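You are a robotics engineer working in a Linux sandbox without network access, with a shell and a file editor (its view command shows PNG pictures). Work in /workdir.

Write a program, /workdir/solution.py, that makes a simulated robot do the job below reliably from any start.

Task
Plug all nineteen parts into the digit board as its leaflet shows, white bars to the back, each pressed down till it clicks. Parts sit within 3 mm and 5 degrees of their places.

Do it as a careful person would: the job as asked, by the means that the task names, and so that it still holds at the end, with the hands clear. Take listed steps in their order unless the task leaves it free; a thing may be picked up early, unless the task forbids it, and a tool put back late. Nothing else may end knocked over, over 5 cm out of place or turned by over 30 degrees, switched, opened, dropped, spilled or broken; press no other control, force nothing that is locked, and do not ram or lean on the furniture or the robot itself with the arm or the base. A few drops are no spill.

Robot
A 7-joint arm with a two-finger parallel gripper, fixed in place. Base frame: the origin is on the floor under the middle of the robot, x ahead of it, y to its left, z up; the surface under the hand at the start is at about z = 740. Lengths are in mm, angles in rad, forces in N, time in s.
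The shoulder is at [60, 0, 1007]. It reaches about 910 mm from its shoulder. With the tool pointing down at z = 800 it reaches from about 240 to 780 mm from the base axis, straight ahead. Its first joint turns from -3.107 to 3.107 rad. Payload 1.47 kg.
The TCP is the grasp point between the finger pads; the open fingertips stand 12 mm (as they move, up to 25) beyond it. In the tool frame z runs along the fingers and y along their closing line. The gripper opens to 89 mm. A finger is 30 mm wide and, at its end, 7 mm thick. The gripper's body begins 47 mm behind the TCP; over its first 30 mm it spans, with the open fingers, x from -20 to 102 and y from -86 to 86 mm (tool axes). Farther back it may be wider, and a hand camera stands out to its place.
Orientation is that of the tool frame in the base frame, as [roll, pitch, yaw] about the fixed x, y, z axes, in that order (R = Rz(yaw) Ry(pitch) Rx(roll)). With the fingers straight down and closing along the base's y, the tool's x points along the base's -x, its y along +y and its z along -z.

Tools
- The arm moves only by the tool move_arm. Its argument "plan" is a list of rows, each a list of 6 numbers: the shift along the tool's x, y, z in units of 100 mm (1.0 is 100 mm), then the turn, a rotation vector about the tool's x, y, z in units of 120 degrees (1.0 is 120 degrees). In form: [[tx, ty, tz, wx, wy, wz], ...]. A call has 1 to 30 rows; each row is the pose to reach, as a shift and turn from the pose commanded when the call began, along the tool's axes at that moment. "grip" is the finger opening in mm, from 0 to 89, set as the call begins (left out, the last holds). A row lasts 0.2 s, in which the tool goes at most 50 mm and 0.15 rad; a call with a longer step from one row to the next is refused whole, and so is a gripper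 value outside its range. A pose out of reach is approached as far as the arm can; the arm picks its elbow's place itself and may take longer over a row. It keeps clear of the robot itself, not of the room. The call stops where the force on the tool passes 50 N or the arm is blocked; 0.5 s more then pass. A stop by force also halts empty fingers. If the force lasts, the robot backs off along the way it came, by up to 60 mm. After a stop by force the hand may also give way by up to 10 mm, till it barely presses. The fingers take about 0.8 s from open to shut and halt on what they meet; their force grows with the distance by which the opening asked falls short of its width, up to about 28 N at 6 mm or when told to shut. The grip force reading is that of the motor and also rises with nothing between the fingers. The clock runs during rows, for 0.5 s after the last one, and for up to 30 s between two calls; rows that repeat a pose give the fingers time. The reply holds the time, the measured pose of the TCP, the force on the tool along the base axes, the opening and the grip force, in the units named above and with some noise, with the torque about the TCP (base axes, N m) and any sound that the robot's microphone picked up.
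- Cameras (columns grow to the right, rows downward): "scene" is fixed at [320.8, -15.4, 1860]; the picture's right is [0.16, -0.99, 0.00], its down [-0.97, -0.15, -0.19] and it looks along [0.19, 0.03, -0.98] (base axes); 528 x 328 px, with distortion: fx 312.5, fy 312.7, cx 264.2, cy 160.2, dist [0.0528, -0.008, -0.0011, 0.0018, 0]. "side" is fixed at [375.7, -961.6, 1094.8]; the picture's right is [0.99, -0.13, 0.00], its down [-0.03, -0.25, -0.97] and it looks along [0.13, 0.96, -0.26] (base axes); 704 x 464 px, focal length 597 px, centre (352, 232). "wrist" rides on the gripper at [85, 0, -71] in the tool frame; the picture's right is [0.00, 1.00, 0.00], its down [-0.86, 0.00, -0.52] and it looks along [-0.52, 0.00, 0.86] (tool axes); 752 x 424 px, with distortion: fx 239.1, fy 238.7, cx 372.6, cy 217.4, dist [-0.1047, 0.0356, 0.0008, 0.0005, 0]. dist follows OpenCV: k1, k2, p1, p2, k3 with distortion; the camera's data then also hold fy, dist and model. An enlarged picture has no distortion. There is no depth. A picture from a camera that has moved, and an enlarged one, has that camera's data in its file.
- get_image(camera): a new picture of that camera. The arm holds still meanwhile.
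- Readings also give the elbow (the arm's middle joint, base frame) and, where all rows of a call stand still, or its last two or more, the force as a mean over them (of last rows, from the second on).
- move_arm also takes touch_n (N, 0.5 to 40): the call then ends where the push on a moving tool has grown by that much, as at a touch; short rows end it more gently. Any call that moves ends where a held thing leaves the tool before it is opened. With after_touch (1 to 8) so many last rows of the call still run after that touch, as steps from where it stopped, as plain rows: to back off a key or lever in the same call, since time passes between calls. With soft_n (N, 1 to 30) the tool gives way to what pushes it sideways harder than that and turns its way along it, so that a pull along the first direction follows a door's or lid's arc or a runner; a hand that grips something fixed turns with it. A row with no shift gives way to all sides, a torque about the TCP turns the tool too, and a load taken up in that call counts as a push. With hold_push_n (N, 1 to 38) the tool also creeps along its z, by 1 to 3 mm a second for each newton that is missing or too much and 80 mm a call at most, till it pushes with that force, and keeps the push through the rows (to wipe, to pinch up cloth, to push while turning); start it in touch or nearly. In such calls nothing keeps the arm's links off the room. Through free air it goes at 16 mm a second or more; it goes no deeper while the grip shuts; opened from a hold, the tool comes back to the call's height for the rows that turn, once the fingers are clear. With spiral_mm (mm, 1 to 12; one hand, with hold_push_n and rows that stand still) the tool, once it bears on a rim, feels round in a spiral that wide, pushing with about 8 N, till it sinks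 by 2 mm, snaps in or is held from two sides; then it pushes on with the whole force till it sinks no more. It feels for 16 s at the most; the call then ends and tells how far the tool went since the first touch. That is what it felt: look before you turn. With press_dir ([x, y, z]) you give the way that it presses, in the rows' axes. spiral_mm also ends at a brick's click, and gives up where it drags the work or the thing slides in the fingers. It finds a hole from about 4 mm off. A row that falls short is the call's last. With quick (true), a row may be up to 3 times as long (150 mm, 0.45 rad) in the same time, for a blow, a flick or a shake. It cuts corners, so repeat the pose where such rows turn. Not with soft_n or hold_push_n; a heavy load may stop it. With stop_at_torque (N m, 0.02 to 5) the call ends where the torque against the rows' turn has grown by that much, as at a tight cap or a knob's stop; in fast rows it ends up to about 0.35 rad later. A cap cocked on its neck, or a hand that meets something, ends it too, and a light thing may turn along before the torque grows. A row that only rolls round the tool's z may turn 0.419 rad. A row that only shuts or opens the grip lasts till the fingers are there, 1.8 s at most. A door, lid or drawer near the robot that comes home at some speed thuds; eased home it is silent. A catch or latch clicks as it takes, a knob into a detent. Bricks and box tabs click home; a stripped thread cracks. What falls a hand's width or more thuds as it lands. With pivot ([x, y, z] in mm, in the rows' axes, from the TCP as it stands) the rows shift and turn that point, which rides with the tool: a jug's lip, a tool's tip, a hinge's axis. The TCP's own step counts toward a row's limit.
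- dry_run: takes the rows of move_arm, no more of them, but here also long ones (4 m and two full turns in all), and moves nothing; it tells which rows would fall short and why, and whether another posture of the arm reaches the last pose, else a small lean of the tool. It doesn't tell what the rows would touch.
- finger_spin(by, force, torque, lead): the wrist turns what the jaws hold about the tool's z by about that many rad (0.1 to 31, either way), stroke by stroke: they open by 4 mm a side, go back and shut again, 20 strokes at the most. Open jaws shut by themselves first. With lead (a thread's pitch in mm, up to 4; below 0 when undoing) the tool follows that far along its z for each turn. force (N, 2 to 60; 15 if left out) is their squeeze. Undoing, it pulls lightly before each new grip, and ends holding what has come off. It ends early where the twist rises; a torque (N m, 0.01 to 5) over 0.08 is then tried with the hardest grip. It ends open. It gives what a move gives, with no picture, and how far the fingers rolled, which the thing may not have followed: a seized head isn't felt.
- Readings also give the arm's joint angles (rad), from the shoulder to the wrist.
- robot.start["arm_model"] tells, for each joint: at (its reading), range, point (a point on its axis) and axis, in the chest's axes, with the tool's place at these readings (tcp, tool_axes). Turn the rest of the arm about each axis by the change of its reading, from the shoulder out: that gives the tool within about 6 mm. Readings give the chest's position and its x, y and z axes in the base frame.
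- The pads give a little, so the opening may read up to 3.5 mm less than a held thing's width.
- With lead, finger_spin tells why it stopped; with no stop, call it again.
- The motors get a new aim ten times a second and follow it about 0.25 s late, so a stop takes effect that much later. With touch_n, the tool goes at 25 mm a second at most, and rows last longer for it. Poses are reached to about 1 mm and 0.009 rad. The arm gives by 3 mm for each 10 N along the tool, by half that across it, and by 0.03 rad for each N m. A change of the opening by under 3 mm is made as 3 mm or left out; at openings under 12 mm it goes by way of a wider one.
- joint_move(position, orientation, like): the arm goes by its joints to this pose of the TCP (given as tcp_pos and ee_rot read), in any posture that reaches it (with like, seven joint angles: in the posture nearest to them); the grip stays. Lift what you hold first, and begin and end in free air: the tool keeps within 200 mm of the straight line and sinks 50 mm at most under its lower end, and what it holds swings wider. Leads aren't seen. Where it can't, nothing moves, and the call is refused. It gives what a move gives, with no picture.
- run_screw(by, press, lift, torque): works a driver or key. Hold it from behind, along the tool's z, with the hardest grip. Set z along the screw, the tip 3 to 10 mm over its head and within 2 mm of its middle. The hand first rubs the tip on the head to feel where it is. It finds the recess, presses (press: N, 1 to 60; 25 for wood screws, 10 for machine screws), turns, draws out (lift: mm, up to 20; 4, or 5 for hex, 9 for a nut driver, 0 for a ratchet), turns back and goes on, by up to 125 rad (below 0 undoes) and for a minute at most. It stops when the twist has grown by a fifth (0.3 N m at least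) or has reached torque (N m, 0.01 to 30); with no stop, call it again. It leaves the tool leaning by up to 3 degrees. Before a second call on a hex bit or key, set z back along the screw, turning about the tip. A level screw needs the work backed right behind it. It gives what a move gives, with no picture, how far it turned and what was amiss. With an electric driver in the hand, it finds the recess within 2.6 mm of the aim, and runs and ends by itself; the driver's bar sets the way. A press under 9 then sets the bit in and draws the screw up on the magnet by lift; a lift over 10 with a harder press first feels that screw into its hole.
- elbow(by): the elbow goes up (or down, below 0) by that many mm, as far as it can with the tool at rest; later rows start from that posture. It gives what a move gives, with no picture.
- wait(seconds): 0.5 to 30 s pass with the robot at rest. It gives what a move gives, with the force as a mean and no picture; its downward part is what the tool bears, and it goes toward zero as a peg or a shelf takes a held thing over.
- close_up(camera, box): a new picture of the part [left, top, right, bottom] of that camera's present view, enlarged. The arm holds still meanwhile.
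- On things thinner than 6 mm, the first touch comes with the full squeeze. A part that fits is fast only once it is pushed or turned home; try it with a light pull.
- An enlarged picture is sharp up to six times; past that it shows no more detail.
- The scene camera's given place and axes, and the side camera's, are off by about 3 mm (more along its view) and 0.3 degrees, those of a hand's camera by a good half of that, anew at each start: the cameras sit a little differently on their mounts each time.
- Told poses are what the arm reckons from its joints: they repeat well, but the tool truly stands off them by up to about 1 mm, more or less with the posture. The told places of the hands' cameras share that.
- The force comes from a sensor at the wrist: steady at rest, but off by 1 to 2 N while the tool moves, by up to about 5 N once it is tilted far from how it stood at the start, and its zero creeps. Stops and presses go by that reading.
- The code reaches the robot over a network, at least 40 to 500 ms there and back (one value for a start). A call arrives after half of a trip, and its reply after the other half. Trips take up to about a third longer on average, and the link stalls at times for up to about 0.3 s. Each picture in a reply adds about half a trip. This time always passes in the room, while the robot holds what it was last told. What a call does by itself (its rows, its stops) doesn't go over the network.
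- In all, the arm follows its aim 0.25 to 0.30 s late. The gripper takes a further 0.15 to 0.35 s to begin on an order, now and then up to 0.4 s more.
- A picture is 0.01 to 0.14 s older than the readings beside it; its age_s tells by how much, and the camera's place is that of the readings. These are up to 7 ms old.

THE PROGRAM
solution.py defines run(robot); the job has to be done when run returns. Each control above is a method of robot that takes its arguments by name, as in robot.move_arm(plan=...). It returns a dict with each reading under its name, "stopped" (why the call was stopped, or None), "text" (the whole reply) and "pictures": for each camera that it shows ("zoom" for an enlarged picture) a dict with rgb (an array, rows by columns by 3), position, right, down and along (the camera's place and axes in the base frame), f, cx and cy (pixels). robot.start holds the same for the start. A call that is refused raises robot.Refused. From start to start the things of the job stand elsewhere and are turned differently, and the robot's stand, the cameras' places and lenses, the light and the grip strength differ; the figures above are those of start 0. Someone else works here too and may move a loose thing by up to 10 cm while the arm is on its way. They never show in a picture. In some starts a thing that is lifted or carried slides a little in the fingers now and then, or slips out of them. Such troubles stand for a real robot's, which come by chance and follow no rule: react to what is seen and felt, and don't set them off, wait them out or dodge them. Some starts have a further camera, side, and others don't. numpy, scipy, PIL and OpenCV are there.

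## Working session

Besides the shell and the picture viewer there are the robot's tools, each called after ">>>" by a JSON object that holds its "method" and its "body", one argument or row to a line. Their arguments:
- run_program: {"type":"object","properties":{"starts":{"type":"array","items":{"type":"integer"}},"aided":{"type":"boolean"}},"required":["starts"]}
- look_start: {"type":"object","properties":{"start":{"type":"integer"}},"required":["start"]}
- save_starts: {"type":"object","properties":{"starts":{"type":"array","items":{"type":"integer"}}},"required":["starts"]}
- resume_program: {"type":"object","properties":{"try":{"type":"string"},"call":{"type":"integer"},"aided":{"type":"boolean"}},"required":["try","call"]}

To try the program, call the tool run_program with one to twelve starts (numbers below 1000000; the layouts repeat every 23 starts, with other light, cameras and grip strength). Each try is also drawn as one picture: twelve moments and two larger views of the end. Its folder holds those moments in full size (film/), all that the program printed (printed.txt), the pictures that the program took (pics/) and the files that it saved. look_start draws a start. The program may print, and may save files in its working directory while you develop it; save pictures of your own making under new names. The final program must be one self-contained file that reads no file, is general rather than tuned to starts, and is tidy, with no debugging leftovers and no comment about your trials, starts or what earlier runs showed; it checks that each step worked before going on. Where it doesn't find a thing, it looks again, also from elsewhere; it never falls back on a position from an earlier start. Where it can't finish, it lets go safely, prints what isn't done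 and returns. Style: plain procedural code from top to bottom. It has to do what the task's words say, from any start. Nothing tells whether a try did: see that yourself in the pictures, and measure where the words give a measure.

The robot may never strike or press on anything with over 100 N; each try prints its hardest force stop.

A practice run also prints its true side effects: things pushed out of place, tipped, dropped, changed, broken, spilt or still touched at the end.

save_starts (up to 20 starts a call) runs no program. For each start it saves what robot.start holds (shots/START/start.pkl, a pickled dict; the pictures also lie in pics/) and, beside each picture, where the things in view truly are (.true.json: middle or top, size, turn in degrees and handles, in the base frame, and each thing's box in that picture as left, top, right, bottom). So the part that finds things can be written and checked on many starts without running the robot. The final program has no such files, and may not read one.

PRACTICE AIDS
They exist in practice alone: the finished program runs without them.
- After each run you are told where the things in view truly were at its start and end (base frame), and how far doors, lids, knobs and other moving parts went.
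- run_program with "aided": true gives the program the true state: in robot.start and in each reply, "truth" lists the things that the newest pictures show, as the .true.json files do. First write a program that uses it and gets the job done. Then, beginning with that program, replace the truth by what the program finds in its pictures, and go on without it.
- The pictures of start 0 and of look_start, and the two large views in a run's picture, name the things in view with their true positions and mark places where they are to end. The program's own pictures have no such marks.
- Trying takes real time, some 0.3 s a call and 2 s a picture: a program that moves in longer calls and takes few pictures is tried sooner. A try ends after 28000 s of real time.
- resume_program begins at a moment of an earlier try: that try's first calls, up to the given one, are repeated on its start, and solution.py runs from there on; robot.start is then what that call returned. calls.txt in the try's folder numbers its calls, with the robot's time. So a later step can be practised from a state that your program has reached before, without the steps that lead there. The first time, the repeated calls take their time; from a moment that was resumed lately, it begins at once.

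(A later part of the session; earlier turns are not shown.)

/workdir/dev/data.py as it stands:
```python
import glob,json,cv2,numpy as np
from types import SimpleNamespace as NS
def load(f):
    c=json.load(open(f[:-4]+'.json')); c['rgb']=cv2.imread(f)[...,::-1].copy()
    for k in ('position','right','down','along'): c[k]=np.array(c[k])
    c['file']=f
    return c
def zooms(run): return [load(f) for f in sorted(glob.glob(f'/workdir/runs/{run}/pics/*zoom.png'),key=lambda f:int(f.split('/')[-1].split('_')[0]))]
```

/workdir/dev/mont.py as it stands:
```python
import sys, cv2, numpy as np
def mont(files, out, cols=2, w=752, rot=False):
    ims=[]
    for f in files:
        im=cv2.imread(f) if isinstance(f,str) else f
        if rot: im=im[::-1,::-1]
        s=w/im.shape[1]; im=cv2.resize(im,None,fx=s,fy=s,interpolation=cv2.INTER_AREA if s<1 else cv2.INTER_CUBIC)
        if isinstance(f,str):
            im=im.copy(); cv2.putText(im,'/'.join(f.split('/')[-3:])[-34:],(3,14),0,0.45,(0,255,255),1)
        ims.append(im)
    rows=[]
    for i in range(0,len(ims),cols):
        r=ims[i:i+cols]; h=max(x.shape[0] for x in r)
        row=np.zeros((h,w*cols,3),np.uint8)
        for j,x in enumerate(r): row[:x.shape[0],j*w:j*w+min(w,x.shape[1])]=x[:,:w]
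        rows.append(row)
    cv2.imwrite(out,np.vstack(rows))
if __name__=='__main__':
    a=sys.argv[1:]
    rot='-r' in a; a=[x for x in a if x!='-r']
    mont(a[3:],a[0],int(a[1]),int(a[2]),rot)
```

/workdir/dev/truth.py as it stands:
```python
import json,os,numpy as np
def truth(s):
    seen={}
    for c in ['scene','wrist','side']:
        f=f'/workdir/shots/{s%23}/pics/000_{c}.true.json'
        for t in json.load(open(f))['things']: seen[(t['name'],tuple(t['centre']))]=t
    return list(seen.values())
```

>>> {"method": "run_program", "body": {
  "starts": [0,7,8,13,15,19],
  "aided": true
}}

```text
start 0: the program ran to its end; ended at 75 s after 48 calls; force stops 0; side effects: none; picture: runs/009_start0/film.png
truly, at the start (base frame, mm): decoder block middle [803.0, 309.0, 760.0], turned -164.0 degrees; display block middle [652.0, -377.0, 760.0], turned -4.0 degrees; beige resistor block middle [439.0, 148.0, 748.0], turned -7.0 degrees; beige resistor block middle [392.0, -80.0, 747.0], turned 48.0 degrees; beige resistor block middle [443.0, -147.0, 747.0], turned -79.0 degrees; beige resistor block middle [735.0, -348.0, 747.0], turned -162.0 degrees; beige resistor block middle [723.0, -145.0, 751.0], turned 100.0 degrees; beige resistor block middle [549.0, -172.0, 761.0], turned -90.0 degrees; beige resistor block middle [369.0, -155.0, 747.0], turned 25.0 degrees; green button block middle [372.0, 37.0, 749.0], turned -165.0 degrees; blue resistor block middle [435.0, 5.0, 747.0], turned -120.0 degrees; green button block middle [720.0, 129.0, 749.0], turned 6.0 degrees; blue resistor block middle [720.0, 180.0, 747.0], turned -160.0 degrees; green button block middle [359.0, 164.0, 749.0], turned -152.0 degrees; blue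 resistor block middle [737.0, 63.0, 747.0], turned -132.0 degrees; green button block middle [816.0, -278.0, 749.0], turned -91.0 degrees
truly, at the end (base frame, mm): decoder block middle [803.0, 309.0, 760.0], turned -164.0 degrees; display block middle [652.0, -377.0, 760.0], turned -4.0 degrees; beige resistor block middle [439.0, 148.0, 748.0], turned -7.0 degrees; beige resistor block middle [392.0, -80.0, 747.0], turned 48.0 degrees; beige resistor block middle [443.0, -147.0, 747.0], turned -79.0 degrees; beige resistor block middle [735.0, -348.0, 747.0], turned -162.0 degrees; beige resistor block middle [723.0, -145.0, 751.0], turned 100.0 degrees; beige resistor block middle [549.0, -172.0, 761.0], turned -90.0 degrees; beige resistor block middle [369.0, -155.0, 747.0], turned 25.0 degrees; green button block middle [372.0, 37.0, 749.0], turned -165.0 degrees; blue resistor block middle [435.0, 5.0, 747.0], turned -120.0 degrees; green button block middle [720.0, 129.0, 749.0], turned 6.0 degrees; blue resistor block middle [720.0, 180.0, 747.0], turned -160.0 degrees; green button block middle [359.0, 164.0, 749.0], turned -152.0 degrees; blue resistor block middle [737.0, 63.0, 747.0], turned -132.0 degrees; green button block middle [816.0, -278.0, 749.0], turned -91.0 degrees

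start 7: the program ran to its end; ended at 36 s after 34 calls; force stops 0; side effects: none; picture: runs/009_start7/film.png
truly, at the start (base frame, mm): decoder block middle [624.0, 265.0, 760.0], turned -11.0 degrees; display block middle [569.0, -490.0, 760.0], turned -42.0 degrees; beige resistor block middle [321.0, 25.0, 747.0], turned -87.0 degrees; beige resistor block middle [346.0, -355.0, 747.0], turned 108.0 degrees; beige resistor block middle [730.0, -100.0, 747.0], turned -134.0 degrees; beige resistor block middle [645.0, -502.0, 747.0], turned -9.0 degrees; beige resistor block middle [818.0, -379.0, 747.0], turned -9.0 degrees; beige resistor block middle [701.0, -459.0, 747.0], turned 36.0 degrees; beige resistor block middle [748.0, -305.0, 747.0], turned -26.0 degrees; green button block middle [730.0, 79.0, 749.0], turned 157.0 degrees; blue resistor block middle [629.0, 91.0, 757.0], turned 83.0 degrees; green button block middle [516.0, 276.0, 749.0], turned 163.0 degrees; blue resistor block middle [315.0, 195.0, 747.0], turned 151.0 degrees; green button block middle [684.0, 257.0, 749.0], turned -113.0 degrees; blue resistor block middle [358.0, 267.0, 747.0], turned -26.0 degrees; green button block middle [356.0, -53.0, 749.0], turned -92.0 degrees
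truly, at the end (base frame, mm): decoder block middle [624.0, 265.0, 760.0], turned -11.0 degrees; display block middle [569.0, -490.0, 760.0], turned -42.0 degrees; beige resistor block middle [321.0, 25.0, 747.0], turned -87.0 degrees; beige resistor block middle [346.0, -355.0, 747.0], turned 108.0 degrees; beige resistor block middle [730.0, -100.0, 747.0], turned -134.0 degrees; beige resistor block middle [645.0, -502.0, 747.0], turned -9.0 degrees; beige resistor block middle [818.0, -379.0, 747.0], turned -9.0 degrees; beige resistor block middle [701.0, -459.0, 747.0], turned 36.0 degrees; beige resistor block middle [748.0, -305.0, 747.0], turned -26.0 degrees; green button block middle [730.0, 79.0, 749.0], turned 157.0 degrees; blue resistor block middle [629.0, 91.0, 757.0], turned 83.0 degrees; green button block middle [516.0, 276.0, 749.0], turned 163.0 degrees; blue resistor block middle [315.0, 195.0, 747.0], turned 151.0 degrees; green button block middle [684.0, 257.0, 749.0], turned -113.0 degrees; blue resistor block middle [358.0, 267.0, 747.0], turned -26.0 degrees; green button block middle [356.0, -53.0, 749.0], turned -92.0 degrees

start 8: the program ran to its end; ended at 40 s after 34 calls; force stops 0; side effects: none; picture: runs/009_start8/film.png
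truly, at the start (base frame, mm): decoder block middle [335.0, 317.0, 760.0], turned 50.0 degrees; display block middle [375.0, -258.0, 760.0], turned -132.0 degrees; beige resistor block middle [644.0, 373.0, 747.0], turned 91.0 degrees; beige resistor block middle [652.0, -364.0, 747.0], turned 88.0 degrees; beige resistor block middle [583.0, -172.0, 751.0], turned -180.0 degrees; beige resistor block middle [824.0, -243.0, 747.0], turned 92.0 degrees; beige resistor block middle [752.0, -131.0, 747.0], turned 43.0 degrees; beige resistor block middle [521.0, -171.0, 751.0], turned -180.0 degrees; beige resistor block middle [725.0, -27.0, 747.0], turned -98.0 degrees; green button block middle [457.0, 155.0, 754.0], turned 0.0 degrees; blue resistor block middle [454.0, 100.0, 747.0], turned 36.0 degrees; green button block middle [578.0, 366.0, 749.0], turned 168.0 degrees; blue resistor block middle [447.0, -6.0, 747.0], turned 166.0 degrees; green button block middle [324.0, 192.0, 749.0], turned 27.0 degrees; blue resistor block middle [747.0, 57.0, 747.0], turned -33.0 degrees; green button block middle [826.0, -307.0, 749.0], turned 126.0 degrees
truly, at the end (base frame, mm): decoder block middle [335.0, 317.0, 760.0], turned 50.0 degrees; display block middle [375.0, -258.0, 760.0], turned -132.0 degrees; beige resistor block middle [644.0, 373.0, 747.0], turned 91.0 degrees; beige resistor block middle [652.0, -364.0, 747.0], turned 88.0 degrees; beige resistor block middle [583.0, -172.0, 751.0], turned -180.0 degrees; beige resistor block middle [824.0, -243.0, 747.0], turned 92.0 degrees; beige resistor block middle [752.0, -131.0, 747.0], turned 43.0 degrees; beige resistor block middle [521.0, -171.0, 751.0], turned -180.0 degrees; beige resistor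 block middle [725.0, -27.0, 747.0], turned -98.0 degrees; green button block middle [457.0, 155.0, 754.0], turned 0.0 degrees; blue resistor block middle [454.0, 100.0, 747.0], turned 36.0 degrees; green button block middle [578.0, 366.0, 749.0], turned 168.0 degrees; blue resistor block middle [447.0, -6.0, 747.0], turned 166.0 degrees; green button block middle [324.0, 192.0, 749.0], turned 27.0 degrees; blue resistor block middle [747.0, 57.0, 747.0], turned -33.0 degrees; green button block middle [826.0, -307.0, 749.0], turned 126.0 degrees

start 13: the program ran to its end; ended at 48 s after 38 calls; force stops 0; side effects: none; picture: runs/009_start13/film.png
truly, at the start (base frame, mm): decoder block middle [735.0, 73.0, 760.0], turned 23.0 degrees; display block middle [683.0, -278.0, 766.0], turned -90.0 degrees; beige resistor block middle [518.0, 371.0, 747.0], turned -79.0 degrees; beige resistor block middle [486.0, -362.0, 747.0], turned -106.0 degrees; beige resistor block middle [625.0, -170.0, 759.0], turned -35.0 degrees; beige resistor block middle [445.0, -360.0, 747.0], turned -118.0 degrees; beige resistor block middle [747.0, -203.0, 747.0], turned -10.0 degrees; beige resistor block middle [818.0, -278.0, 747.0], turned -12.0 degrees; beige resistor block middle [723.0, -121.0, 752.0], turned -172.0 degrees; green button block middle [346.0, 92.0, 749.0], turned 27.0 degrees; blue resistor block middle [574.0, 192.0, 751.0], turned 0.0 degrees; green button block middle [426.0, -9.0, 749.0], turned -76.0 degrees; blue resistor block middle [362.0, 155.0, 747.0], turned -9.0 degrees; green button block middle [596.0, 379.0, 749.0], turned 62.0 degrees; blue resistor block middle [798.0, 262.0, 747.0], turned -136.0 degrees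; green button block middle [735.0, -61.0, 749.0], turned -73.0 degrees
truly, at the end (base frame, mm): decoder block middle [735.0, 73.0, 760.0], turned 23.0 degrees; display block middle [683.0, -278.0, 766.0], turned -90.0 degrees; beige resistor block middle [518.0, 371.0, 747.0], turned -79.0 degrees; beige resistor block middle [486.0, -362.0, 747.0], turned -106.0 degrees; beige resistor block middle [625.0, -170.0, 759.0], turned -35.0 degrees; beige resistor block middle [445.0, -360.0, 747.0], turned -118.0 degrees; beige resistor block middle [747.0, -203.0, 747.0], turned -10.0 degrees; beige resistor block middle [818.0, -278.0, 747.0], turned -12.0 degrees; beige resistor block middle [723.0, -121.0, 752.0], turned -172.0 degrees; green button block middle [346.0, 92.0, 749.0], turned 27.0 degrees; blue resistor block middle [574.0, 192.0, 751.0], turned 0.0 degrees; green button block middle [426.0, -9.0, 749.0], turned -76.0 degrees; blue resistor block middle [362.0, 155.0, 747.0], turned -9.0 degrees; green button block middle [596.0, 379.0, 749.0], turned 62.0 degrees; blue resistor block middle [798.0, 262.0, 747.0], turned -136.0 degrees; green button block middle [735.0, -61.0, 749.0], turned -73.0 degrees

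start 15: the program ran to its end; ended at 42 s after 32 calls; force stops 0; side effects: none; picture: runs/009_start15/film.png
truly, at the start (base frame, mm): decoder block middle [374.0, 82.0, 760.0], turned 8.0 degrees; display block middle [730.0, -382.0, 761.0], turned 39.0 degrees; beige resistor block middle [382.0, -27.0, 747.0], turned -40.0 degrees; beige resistor block middle [405.0, -126.0, 747.0], turned -89.0 degrees; beige resistor block middle [390.0, -409.0, 747.0], turned 72.0 degrees; beige resistor block middle [505.0, -435.0, 747.0], turned 124.0 degrees; beige resistor block middle [400.0, -335.0, 747.0], turned -133.0 degrees; beige resistor block middle [821.0, -297.0, 747.0], turned 10.0 degrees; beige resistor block middle [304.0, -153.0, 747.0], turned -139.0 degrees; green button block middle [773.0, 211.0, 749.0], turned -21.0 degrees; blue resistor block middle [764.0, 296.0, 747.0], turned 102.0 degrees; green button block middle [307.0, 117.0, 749.0], turned 113.0 degrees; blue resistor block middle [626.0, 300.0, 747.0], turned 100.0 degrees; green button block middle [532.0, 307.0, 749.0], turned 178.0 degrees; blue resistor block middle [413.0, 174.0, 747.0], turned 100.0 degrees; green button block middle [523.0, -222.0, 762.0], turned 94.0 degrees
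truly, at the end (base frame, mm): decoder block middle [374.0, 82.0, 760.0], turned 8.0 degrees; display block middle [730.0, -382.0, 761.0], turned 39.0 degrees; beige resistor block middle [382.0, -27.0, 747.0], turned -40.0 degrees; beige resistor block middle [405.0, -126.0, 747.0], turned -89.0 degrees; beige resistor block middle [390.0, -409.0, 747.0], turned 72.0 degrees; beige resistor block middle [505.0, -435.0, 747.0], turned 124.0 degrees; beige resistor block middle [400.0, -335.0, 747.0], turned -133.0 degrees; beige resistor block middle [821.0, -297.0, 747.0], turned 10.0 degrees; beige resistor block middle [304.0, -153.0, 747.0], turned -139.0 degrees; green button block middle [773.0, 211.0, 749.0], turned -21.0 degrees; blue resistor block middle [764.0, 296.0, 747.0], turned 102.0 degrees; green button block middle [307.0, 117.0, 749.0], turned 113.0 degrees; blue resistor block middle [626.0, 300.0, 747.0], turned 100.0 degrees; green button block middle [532.0, 307.0, 749.0], turned 178.0 degrees; blue resistor block middle [413.0, 174.0, 747.0], turned 100.0 degrees; green button block middle [523.0, -222.0, 762.0], turned 94.0 degrees

start 19: the program ran to its end; ended at 36 s after 30 calls; force stops 0; side effects: none; picture: runs/009_start19/film.png
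truly, at the start (base frame, mm): decoder block middle [390.0, 111.0, 760.0], turned -175.0 degrees; display block middle [727.0, -351.0, 760.0], turned 143.0 degrees; beige resistor block middle [754.0, 306.0, 747.0], turned 104.0 degrees; beige resistor block middle [491.0, -340.0, 747.0], turned 96.0 degrees; beige resistor block middle [425.0, -68.0, 747.0], turned -90.0 degrees; beige resistor block middle [394.0, -280.0, 747.0], turned 23.0 degrees; beige resistor block middle [344.0, -130.0, 747.0], turned -147.0 degrees; beige resistor block middle [733.0, -9.0, 747.0], turned 59.0 degrees; beige resistor block middle [786.0, -252.0, 747.0], turned -105.0 degrees; green button block middle [610.0, 375.0, 749.0], turned -158.0 degrees; blue resistor block middle [402.0, -9.0, 747.0], turned 68.0 degrees; green button block middle [792.0, 336.0, 749.0], turned 104.0 degrees; blue resistor block middle [652.0, 204.0, 747.0], turned 73.0 degrees; green button block middle [741.0, 193.0, 749.0], turned -27.0 degrees; blue resistor block middle [499.0, 368.0, 747.0], turned 109.0 degrees; green button block middle [557.0, -172.0, 757.0], turned -152.0 degrees
truly, at the end (base frame, mm): decoder block middle [390.0, 111.0, 760.0], turned -175.0 degrees; display block middle [727.0, -351.0, 760.0], turned 143.0 degrees; beige resistor block middle [754.0, 306.0, 747.0], turned 104.0 degrees; beige resistor block middle [491.0, -340.0, 747.0], turned 96.0 degrees; beige resistor block middle [425.0, -68.0, 747.0], turned -90.0 degrees; beige resistor block middle [394.0, -280.0, 747.0], turned 23.0 degrees; beige resistor block middle [344.0, -130.0, 747.0], turned -147.0 degrees; beige resistor block middle [733.0, -9.0, 747.0], turned 59.0 degrees; beige resistor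 block middle [786.0, -252.0, 747.0], turned -105.0 degrees; green button block middle [610.0, 375.0, 749.0], turned -158.0 degrees; blue resistor block middle [402.0, -9.0, 747.0], turned 68.0 degrees; green button block middle [792.0, 336.0, 749.0], turned 104.0 degrees; blue resistor block middle [652.0, 204.0, 747.0], turned 73.0 degrees; green button block middle [741.0, 193.0, 749.0], turned -27.0 degrees; blue resistor block middle [499.0, 368.0, 747.0], turned 109.0 degrees; green button block middle [557.0, -172.0, 757.0], turned -152.0 degrees
```

```bash
cd /workdir; python3 dev/mont.py pics/a.png 6 330 runs/009_start0/pics/*zoom.png $(ls runs/009_start7/pics/*zoom.png | head -12) $(ls runs/009_start8/pics/*zoom.png | sed -n '7,17p') $(ls runs/009_start15/pics/*zoom.png | sed -n '4,6p;14,16p') $(ls runs/009_start19/pics/*zoom.png | tail -3) 
```

```text
(no output)
```

View /workdir/pics/a.png

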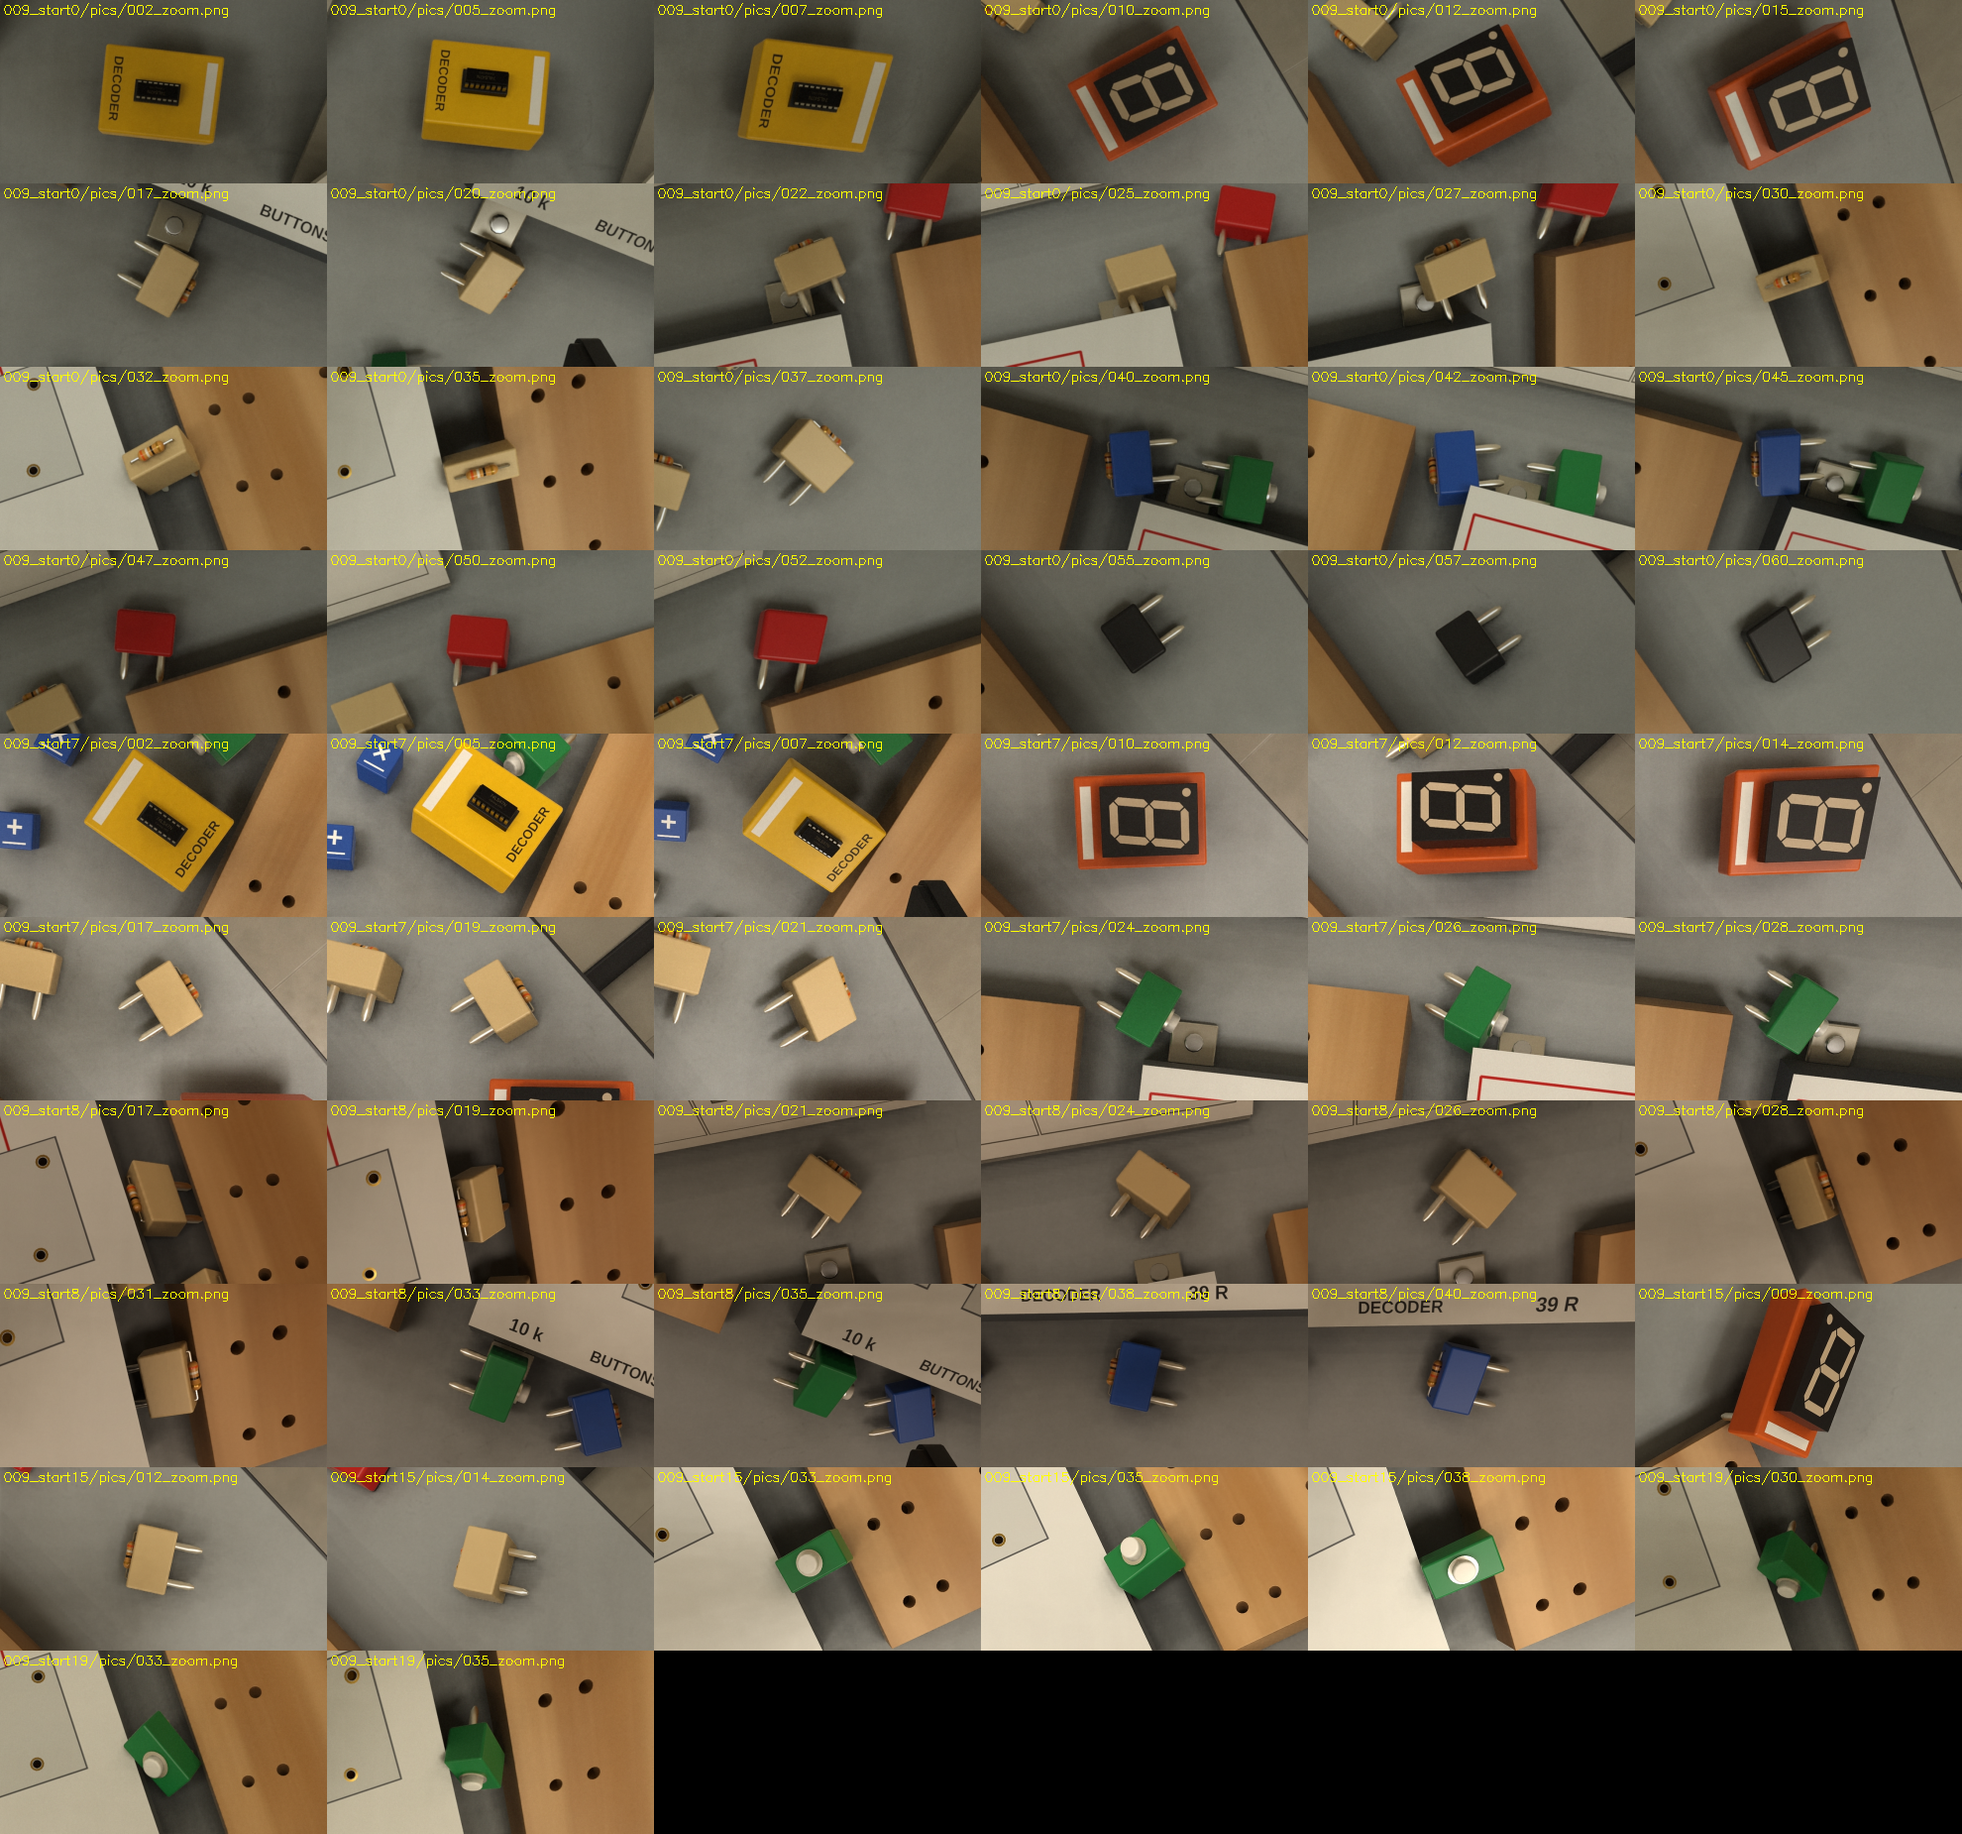

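```bash
cd /workdir; cat > dev/a7.py <<'EOF'
import sys; sys.path.insert(0,'dev')
from base import *; from data import *; from mont import mont
ims=[]
for f,pp in (('009_start0/pics/032',(60,200)),('009_start0/pics/022',(300,380)),('009_start8/pics/017',(50,300)),('009_start8/pics/031',(100,300)),('009_start13/pics/'+sorted(glob.glob('runs/009_start13/pics/*zoom.png'))[8][-12:-9],None)):
    c=load(f'runs/{f}_zoom.png'); im=cv2.GaussianBlur(c['rgb'].astype(np.float32),(0,0),1.2)
    if pp is None: w=np.median(im[im.sum(2)>np.percentile(im.sum(2),80)],0)
    else: w=im[pp[1]-5:pp[1]+5,pp[0]-5:pp[0]+5].mean((0,1))
    l=np.log(im/w+.02); a=l[...,0]-l[...,1]; b=l[...,1]-l[...,2]
    cm=lambda x,lo,hi:cv2.applyColorMap(np.clip((x-lo)/(hi-lo)*255,0,255).astype(np.uint8),cv2.COLORMAP_TURBO)
    ims+=[c['rgb'][...,::-1],cm(a,-.1,.5),cm(b,-.1,.8),cm(a-.5*b,-.1,.2)]
mont(ims,'pics/a.png',4,400)
EOF
python3 dev/a7.py
```

```text
(no output)
```

View /workdir/pics/a.png

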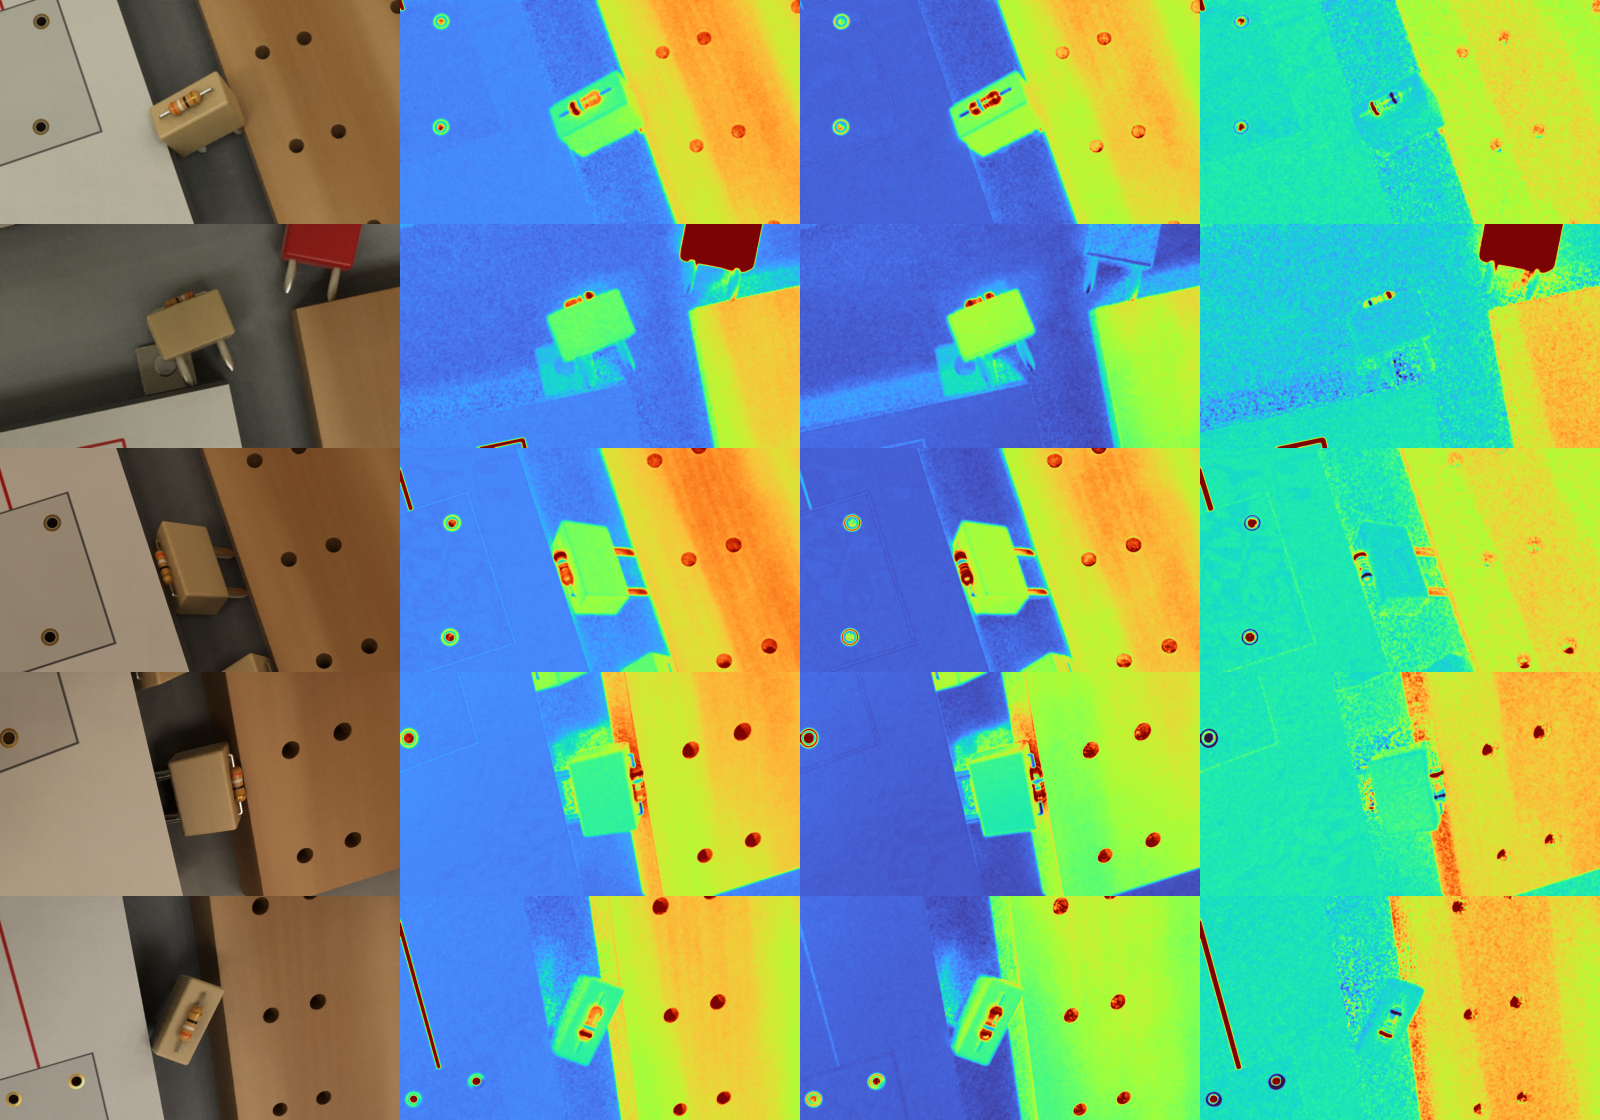

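```bash
mkdir -p /workdir/src; cd /workdir; cat > src/10_head.py <<'EOF'
"""Plug the nineteen parts into the digit board in the leaflet's order.

Lengths are in mm. A pose is a 4 x 4 matrix. A part's frame has its origin in the middle of the
body's underside, z away from the pins and y along the pair of pins; plugged in, it has the axes of
the board, whose x points to the back and whose y points to the left.
"""
from itertools import product
from types import SimpleNamespace

import cv2
import numpy as np
from scipy.optimize import least_squares
from scipy.spatial.transform import Rotation

# The kit: body size, pins, and the box of what sits on top (middle x, length, width, height).
PAIR = [(0, -9.5), (0, 9.5)]
KINDS = {
    "display": ((62, 44, 18), [(22, -14), (22, 14), (-22, 0)], (-4, 48, 34, 8)),
    "decoder": ((58, 42, 21), [(20, -12), (20, 12), (-8, -12), (-20, 12)], (0, 21, 10, 5)),
    "beige": ((14, 32, 20), PAIR, (0, 5, 16, 4)),
    "green": ((18, 32, 20), PAIR, (0, 12, 12, 6)),
    "blue": ((14, 32, 20), PAIR, (0, 5, 16, 4)),
    "black": ((12, 30, 20), PAIR, (0, 2, 19, 0.3)),
    "red": ((12, 30, 20), PAIR, (0, 2, 19, 0.3)),
}
PIN_LENGTH, PIN_RADIUS, BEVEL = 14.0, 2.0, 0.8

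# The leaflet's steps: which part goes where on the board. Columns are filled from the back.
PLACES = (
    [("display", 0, -118), ("decoder", 0, 22)]
    + [("beige", x, -46) for x in range(84, -85, -28)]
    + [("green", x, 84) for x in range(63, -64, -42)]
    + [("blue", x, 138) for x in range(63, -64, -42)]
    + [("black", -72, 22), ("red", 72, 22)]
)
SOCKETS = np.array([(x + a, y + b, 0) for kind, x, y in PLACES for a, b in KINDS[kind][1]], float)
BOARD_SIZE, RACK_SIZE = np.array([224.0, 331.0, 20.0]), np.array([262.0, 118.0, 16.0])
TABLE_GUESS = 740.0

# What the program knows of the arm and the bench.
arm = SimpleNamespace()
bench = SimpleNamespace()


# ---------------------------------------------------------------- geometry

def turn(axis, degrees):
    return Rotation.from_euler(axis, degrees, degrees=True).as_matrix()


def pose(rotation=np.eye(3), position=(0, 0, 0)):
    """One pose, or a stack of them where the arguments are stacks."""
    rotation, position = np.asarray(rotation, float), np.asarray(position, float)
    result = np.zeros(np.broadcast_shapes(rotation.shape[:-2], position.shape[:-1]) + (4, 4))
    result[..., :3, :3], result[..., :3, 3], result[..., 3, 3] = rotation, position, 1
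    return result


def shifted(frame, by):
    return pose(position=by) @ frame


def carry(frame, points):
    """Points given in a frame, expressed in that frame's parent."""
    return np.asarray(points, float) @ np.swapaxes(frame[..., :3, :3], -1, -2) + (
        frame[:3, 3] if frame.ndim == 2 else frame[..., None, :3, 3])


def nudged(frame, step, about=(0, 0, 0)):
    """The frame shifted by step[:3] and turned by step[3:] round a point, all in its own axes."""
    step = np.asarray(step, float)
    rotation = Rotation.from_rotvec(step[..., 3:].reshape(-1, 3)).as_matrix().reshape(step.shape[:-1] + (3, 3))
    return frame @ pose(rotation, step[..., :3] + about - rotation @ np.asarray(about, float))


def angle_between(a, b):
    trace = np.einsum("...ij,...ij->...", a[..., :3, :3], b[..., :3, :3])
    return np.degrees(np.arccos(np.clip((trace - 1) / 2, -1, 1)))


def unit(vectors):
    return vectors / (np.linalg.norm(vectors, axis=-1, keepdims=True) + 1e-9)


def box_faces(low, high, spacing, inset=0.0):
    """Points on the six faces of a box, with their normals and the area that each stands for."""
    low, high = np.array(low, float), np.array(high, float)
    counts = np.maximum(np.ceil((high - low) / spacing), 1).astype(int)
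    cells = (high - low) / counts
    ticks = [a + (np.arange(n) + 0.5) * c if inset else np.linspace(a, b, n + 1)
             for a, b, n, c in zip(low, high, counts, cells)]
    rows = []
    for axis, side in product(range(3), (-1, 1)):
        lines = [[high[k] if side > 0 else low[k]] if k == axis else ticks[k] for k in range(3)]
        rows += [(*point, *(side * np.eye(3)[axis]), cells.prod() / cells[axis]) for point in product(*lines)]
    rows = np.array(rows)
    return rows[:, :3], rows[:, 3:6], rows[:, 6]


def hidden(points, eye, boxes):
    """Which points have one of the boxes (frame, low corner, high corner) between them and the eye."""
    result = np.zeros(points.shape[:-1], bool)
    for frame, low, high in boxes:
        back = np.linalg.inv(frame)
        start = carry(back, points)
        way = carry(back, eye) - start + 1e-9
        a, b = (low - start) / way, (high - start) / way
        enter, leave = np.minimum(a, b).max(-1), np.maximum(a, b).min(-1)
        result |= (enter < leave) & (leave > 0) & (enter < 1)
    return result


def body_box(kind):
    length, width, height = KINDS[kind][0]
    return np.array([-length / 2, -width / 2, 0]), np.array([length / 2, width / 2, height])


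def top_box(kind):
    middle, length, width, height = KINDS[kind][2]
    base = KINDS[kind][0][2]
    return np.array([middle - length / 2, -width / 2, base]), np.array([middle + length / 2, width / 2, base + height])


def body_middle(kind):
    return np.array([0, 0, KINDS[kind][0][2] / 2])


def is_large(kind):
    return len(KINDS[kind][1]) > 2
EOF
cat > src/20_pictures.py <<'EOF'


# ---------------------------------------------------------------- pictures

def make_view(picture):
    """A picture with its camera's place, corrected by the calibration, and its colour measures."""
    axes = Rotation.from_matrix(np.column_stack([picture[k] for k in ("right", "down", "along")])).as_matrix()
    told = pose(axes, picture["position"])
    return SimpleNamespace(rgb=np.asarray(picture["rgb"], np.float32), told=told, frame=told @ arm.camera_error,
                           focal=picture["f"], centre=np.array([picture["cx"], picture["cy"]]), maps={})


def project(view, points):
    local = (points - view.frame[:3, 3]) @ view.frame[:3, :3]
    return local[..., :2] / np.maximum(local[..., 2:], 1) * view.focal + view.centre


def on_level(view, pixels, height):
    """Where the rays through these pixels meet a level plane."""
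    flat = (np.asarray(pixels, float) - view.centre) / view.focal
    rays = np.concatenate([flat, np.ones_like(flat[..., :1])], -1) @ view.frame[:3, :3].T
    return view.frame[:3, 3] + rays * ((height - view.frame[2, 3]) / rays[..., 2:])


def in_picture(view, pixels, margin=1):
    return ((pixels >= margin) & (pixels <= np.array(view.rgb.shape[1::-1]) - 1 - margin)).all(-1)


def sample(image, pixels):
    """The image's values at any array of places, interpolated."""
    flat = np.clip(pixels.reshape(-1, 2), -9, 9999).astype(np.float32)
    grid = np.pad(flat, ((0, 1024 - len(flat) % 1024), (0, 0))).reshape(-1, 1024, 2)
    values = cv2.remap(image, grid, None, cv2.INTER_LINEAR, borderMode=cv2.BORDER_REPLICATE)
    return values.reshape((-1,) + image.shape[2:])[:len(flat)].reshape(pixels.shape[:-1] + image.shape[2:])


def log_colour(view):
    """The logarithm of each channel, relative to the board's white."""
    if "log" not in view.maps:
        view.maps["log"] = np.log(cv2.GaussianBlur(view.rgb, (0, 0), 0.9) / bench.white + 0.03).astype(np.float32)
    return view.maps["log"]


def colour_map(view, name):
    """From 0 to 1, how much each pixel looks like the named material."""
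    if name not in view.maps:
        logs = log_colour(view)
        red, warm = logs[..., 0] - logs[..., 1], logs[..., 1] - logs[..., 2]
        rust = red - warm / 2
        light = logs.max(-1) - np.percentile(logs[::4, ::4].max(-1), 65)
        grey = 0.3 - np.hypot(red, warm)
        margins = {
            "display": [(rust - 0.27) / 0.1, (warm - 0.25 * red) / 0.1],
            "decoder": [(warm - 0.55) / 0.15, (-0.1 - rust) / 0.06],
            "beige": [(warm - 0.15) / 0.06, (0.028 - rust) / 0.04, (rust + 0.12) / 0.06, (light + 1.3) / 0.3],
            "green": [(-0.22 - red) / 0.15, (warm - 0.08) / 0.1],
            "blue": [(-0.22 - warm) / 0.12, (0.6 * red - warm) / 0.1],
            "red": [(red - 0.45) / 0.2, (0.25 * red - warm) / 0.1],
            "black": [(-0.62 - light) / 0.25, grey / 0.1],
            "wood": [(warm - 0.2) / 0.06, (rust - 0.025) / 0.04, (0.27 - rust) / 0.1],
            "neutral": [(grey - 0.12) / 0.08],
        }[name]
        view.maps[name] = np.clip(0.5 + np.min(margins, 0), 0, 1).astype(np.float32)
    return view.maps[name]
EOF
cat > src/30_fit.py <<'EOF'


# ---------------------------------------------------------------- the pose of a part

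def coverage(kind, poses, views, spacing=4.0):
    """For each pose, how much of the body's image has its colour (-1 to 1, in typical body areas)."""
    points, normals, areas = box_faces(*body_box(kind), spacing, inset=True)
    low, high = top_box(kind)
    areas = areas * ~((normals[:, 2] > 0) & (points >= low - 0.5).all(1) & (points <= high + 0.5).all(1))
    placed, facing = carry(poses, points), normals @ np.swapaxes(poses[:, :3, :3], 1, 2)
    total = 0
    for view in views:
        eye, pixels = view.frame[:3, 3], project(view, placed)
        weights = areas * np.maximum((facing * unit(eye - placed)).sum(-1), 0) * in_picture(view, pixels)
        votes = 2 * sample(colour_map(view, kind), pixels) - 1
        total = total + (weights * np.where(hidden(placed, eye, view.screens), -0.1, votes)).sum(-1)
    return total / len(views) / (areas.sum() / 4)


def outline(kind, frame, view):
    """Points on the body's visible edges: place, direction across the edge, and whether on the silhouette."""
    low, high = body_box(kind)
    eye = carry(np.linalg.inv(frame), view.frame[:3, 3])
    rows = []
    for along, first, second in product(range(3), (-1, 1), (-1, 1)):
        one, two = first * np.eye(3)[(along + 1) % 3], second * np.eye(3)[(along + 2) % 3]
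        corner = np.where(one + two > 0, high - BEVEL, low + BEVEL)
        for at in np.arange(low[along] + 2, high[along] - 1.9, 1.5):
            corner[along] = at
            sight = unit(eye - corner)
            a, b = one @ sight, two @ sight
            if min(a, b) > 0.06:
                rows.append((*(corner + BEVEL * unit(one + two)), *unit(b * one - a * two), 0))
            elif min(a, b) <= 0 < max(a, b):
                across = unit(abs(b) * one + abs(a) * two)
                rows.append((*(corner + BEVEL * across), *across, 1))
    rows = np.array(rows)
    placed = carry(frame, rows[:, :3])
    top_low, top_high = top_box(kind)
    seen = ~hidden(placed, view.frame[:3, 3], view.screens + [(frame, top_low + (-1, -1, 0.5), top_high + (1, 1, 0.5))])
    rows = rows[seen & in_picture(view, project(view, placed), 4)]
    return rows[:, :3], rows[:, 3:6], rows[:, 6] > 0


def find_edges(kind, frame, view, reach):
    """Looks across each outline point, up to reach mm, for the edge in the picture."""
    points, across, outer = outline(kind, frame, view)
    pixels = project(view, carry(frame, points))
    per_mm = (project(view, carry(frame, points + 0.1 * across)) - pixels) * 10
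    scale = view.focal / np.linalg.norm(frame[:3, 3] - view.frame[:3, 3])
    step = max(0.1, 0.5 / scale)
    wide = int(round(max(0.7, 2 / scale) / step))
    offsets = np.arange(-int(reach / step) - wide - 1, int(reach / step) + wide + 2) * step
    lines = pixels[:, None] + per_mm[:, None] * offsets[:, None]
    colours, inside = np.exp(sample(log_colour(view), lines) / 2), sample(colour_map(view, kind), lines)
    slope = np.linalg.norm(colours[:, wide + 1:1 - wide] - colours[:, wide - 1:-1 - wide], axis=-1) / (step * scale)
    before, after = inside[:, :-2 * wide], inside[:, 2 * wide:]
    fits = np.where(outer[:, None], before * (1.15 - after), np.minimum(before, after))
    offsets = offsets[wide:-wide]
    best = np.argmax((slope * fits * np.exp(-(offsets / reach) ** 2))[:, 1:-1], 1) + 1
    index = np.arange(len(points))
    a, b, c = slope[index, best - 1], slope[index, best], slope[index, best + 1]
    found = offsets[best] + step * np.clip((a - c) / np.minimum(2 * (a - 2 * b + c), -1e-9), -1, 1)
    weights = np.clip(b * fits[index, best] / 0.02, 0, 1) ** 2 * np.where(outer, 1, 0.3)
    return points, across, outer, found, weights


def refine(kind, frame, views, slack=(5, 5, 5, 0.3, 0.3, 0.3), reaches=(2.5, 1.5, 1.0, 0.6, 0.6)):
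    """Moves the pose till the outline lies on the pictures' edges; also tells what share of it does."""
    middle, moved = body_middle(kind), np.zeros(6)
    stiffness = np.diag(1 / np.square(slack))
    for reach in reaches:
        normal, pull, hits, count = stiffness.copy(), -stiffness @ moved, 0, 1
        for view in views:
            points, across, outer, found, weights = find_edges(kind, frame, view, reach)
            hits += (outer & (weights > 0.1) & (abs(found) < 0.4)).sum()
            count += outer.sum()
            jacobian = np.hstack([across, np.cross(points - middle, across)])
            weights = weights / (1 + (found / (0.3 * reach)) ** 2) ** 2 / 0.4 ** 2
            normal += jacobian.T * weights @ jacobian
            pull += jacobian.T @ (weights * found)
        step = np.linalg.solve(normal, pull)
        frame, moved = nudged(frame, step, middle), moved + step
    return frame, hits / count
EOF
cat > dev/lib.py <<'EOF'
import glob,os,sys,time
sys.path.insert(0,'/workdir/dev')
for _f in sorted(glob.glob('/workdir/src/*.py')): exec(compile(open(_f).read(),_f,'exec'))
from data import load, zooms
from mont import mont
from truth import truth
np.set_printoptions(suppress=True,precision=2,linewidth=160)
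def draw(view,kind,frame,im=None,col=(0,255,0)):
    if im is None: im=(255*(view.rgb[...,::-1]/255)**.7).astype(np.uint8).copy()
    pts,ac,outer=outline(kind,frame,view)
    for p,o in zip(project(view,carry(frame,pts)),outer): cv2.circle(im,tuple((p*16).round().astype(int)),14,col if o else (255,0,255),-1,cv2.LINE_AA,4)
    for x,y in KINDS[kind][1]:
        a,b=project(view,carry(frame,[[x,y,0],[x,y,-PIN_LENGTH]])); cv2.line(im,tuple((a*16).astype(int)),tuple((b*16).astype(int)),(0,0,255),1,cv2.LINE_AA,4)
    lo,hi=top_box(kind); q=project(view,carry(frame,[[lo[0],lo[1],hi[2]],[lo[0],hi[1],hi[2]],[hi[0],hi[1],hi[2]],[hi[0],lo[1],hi[2]]]))
    cv2.polylines(im,[(q*16).astype(np.int32)],True,(255,255,0),1,cv2.LINE_AA,4)
    return im
def crop(im,view,kind,frame,mm=45):
    c=project(view,carry(frame,[0,0,5.])); s=view.focal/np.linalg.norm(frame[:3,3]-view.frame[:3,3]); h=int(mm*s)
    return cv2.getRectSubPix(im,(2*h,2*h),(float(c[0]),float(c[1])))
EOF
cat > dev/a8.py <<'EOF'
exec(open('/workdir/dev/lib.py').read())
arm.camera_error=pose(Rotation.from_rotvec(np.radians([-.05,.03,-.08])).as_matrix(),[.68,-.54,.12]); bench.white=np.array([140,136,118.])
V=[make_view(c) for c in zooms('009_start0')]
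for v in V: v.screens=[]
rng=np.random.default_rng(0)
def flat(kind,c,yaw):
    if is_large(kind): return pose(turn('z',yaw),[c[0],c[1],740+PIN_LENGTH])
    R=turn('z',yaw)@turn('y',90); return pose(R,np.array([c[0],c[1],740+KINDS[kind][0][0]/2])-R@body_middle(kind))
ims=[]
for kind,c,idx,y0 in [('decoder',(803,309),[0,1,2],-74),('display',(652,-377),[3,4,5],86),('beige',(723,-145),[8,9,10],None),('beige',(369,-155),[14],None),('blue',(720,180),[15,16,17],None),('green',(720,129),[15,16,17],None),('red',(745,-212),[18,19,20],None),('black',(540,-365),[21,22,23],None)]:
    vs=[V[i] for i in idx]
    P=np.array([flat(kind,np.array(c)+(dx,dy),y) for dx in range(-10,11,2) for dy in range(-10,11,2) for y in (range(0,180,10) if y0 is None else [y0])])
    s=coverage(kind,P,vs); T=P[np.argmax(s)]
    if kind in('beige','blue','red') and len(idx)>1 or kind=='green': pass
    for it in range(6):
        T,h=refine(kind,T,vs)
        # size fit
        J=[];r=[];w=[]
        for v in vs:
            pts,ac,outer,found,wt=find_edges(kind,T,v,1.5); m=pts-body_middle(kind)
            J.append(np.hstack([ac,np.cross(m,ac),ac*m/np.array(KINDS[kind][0])])); r.append(found); w.append(wt/(1+(found/.3)**2))
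        J=np.vstack(J);r=np.hstack(r);w=np.hstack(w)
        if len(idx)>1:
            d=np.linalg.solve(J.T*w@J+1e-3*np.eye(9),J.T@(w*r)); k=KINDS[kind]; T=nudged(T,d[:6],body_middle(kind)); T=T@pose(position=[0,0,-d[8]/2]); KINDS[kind]=(tuple(np.array(k[0])+d[6:]),k[1],k[2])
    print(kind,s.max().round(2),round(h,2),np.array(KINDS[kind][0]),carry(T,body_middle(kind)),T[:3,2],T[:3,1])
    for v in vs[:3 if is_large(kind) else 1]: ims.append(crop(draw(v,kind,T),v,kind,T,45 if is_large(kind) else 30))
mont(ims,'pics/a.png',4,440)
EOF
python3 dev/a8.py
```

```text
decoder 0.77 0.76 [57.22 41.65 18.56] [800.07 307.2  762.81] [0.03 0.01 1.  ] [ 0.96  0.28 -0.03]
display 0.35 0.88 [61.24 43.53 17.79] [ 649.87 -378.51  760.63] [ 0.04 -0.    1.  ] [-1.    0.08  0.04]
beige 0.97 0.84 [13.19 31.71 20.01] [ 726.28 -145.91  747.69] [ 0.98  0.18 -0.09] [-0.17  0.97  0.15]
beige 0.73 0.8 [13.19 31.71 20.01] [ 369.46 -160.    745.53] [-0.41  0.91  0.01] [-0.91 -0.41 -0.  ]
blue 0.95 0.93 [12.65 32.1  19.86] [716.13 182.63 744.61] [-0.34  0.94  0.03] [-0.94 -0.34  0.03]
green 0.69 0.78 [17.69 31.64 19.63] [718.88 123.21 746.35] [-0.09  1.   -0.01] [-1.   -0.09  0.02]
red 0.97 0.86 [10.77 29.53 21.14] [ 751.64 -207.92  742.43] [-0.92  0.38 -0.12] [-0.38 -0.92  0.  ]
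black 0.81 0.75 [10.51 29.61 21.21] [ 542.53 -364.43  743.36] [0.03 1.   0.01] [-1.    0.02  0.04]
```

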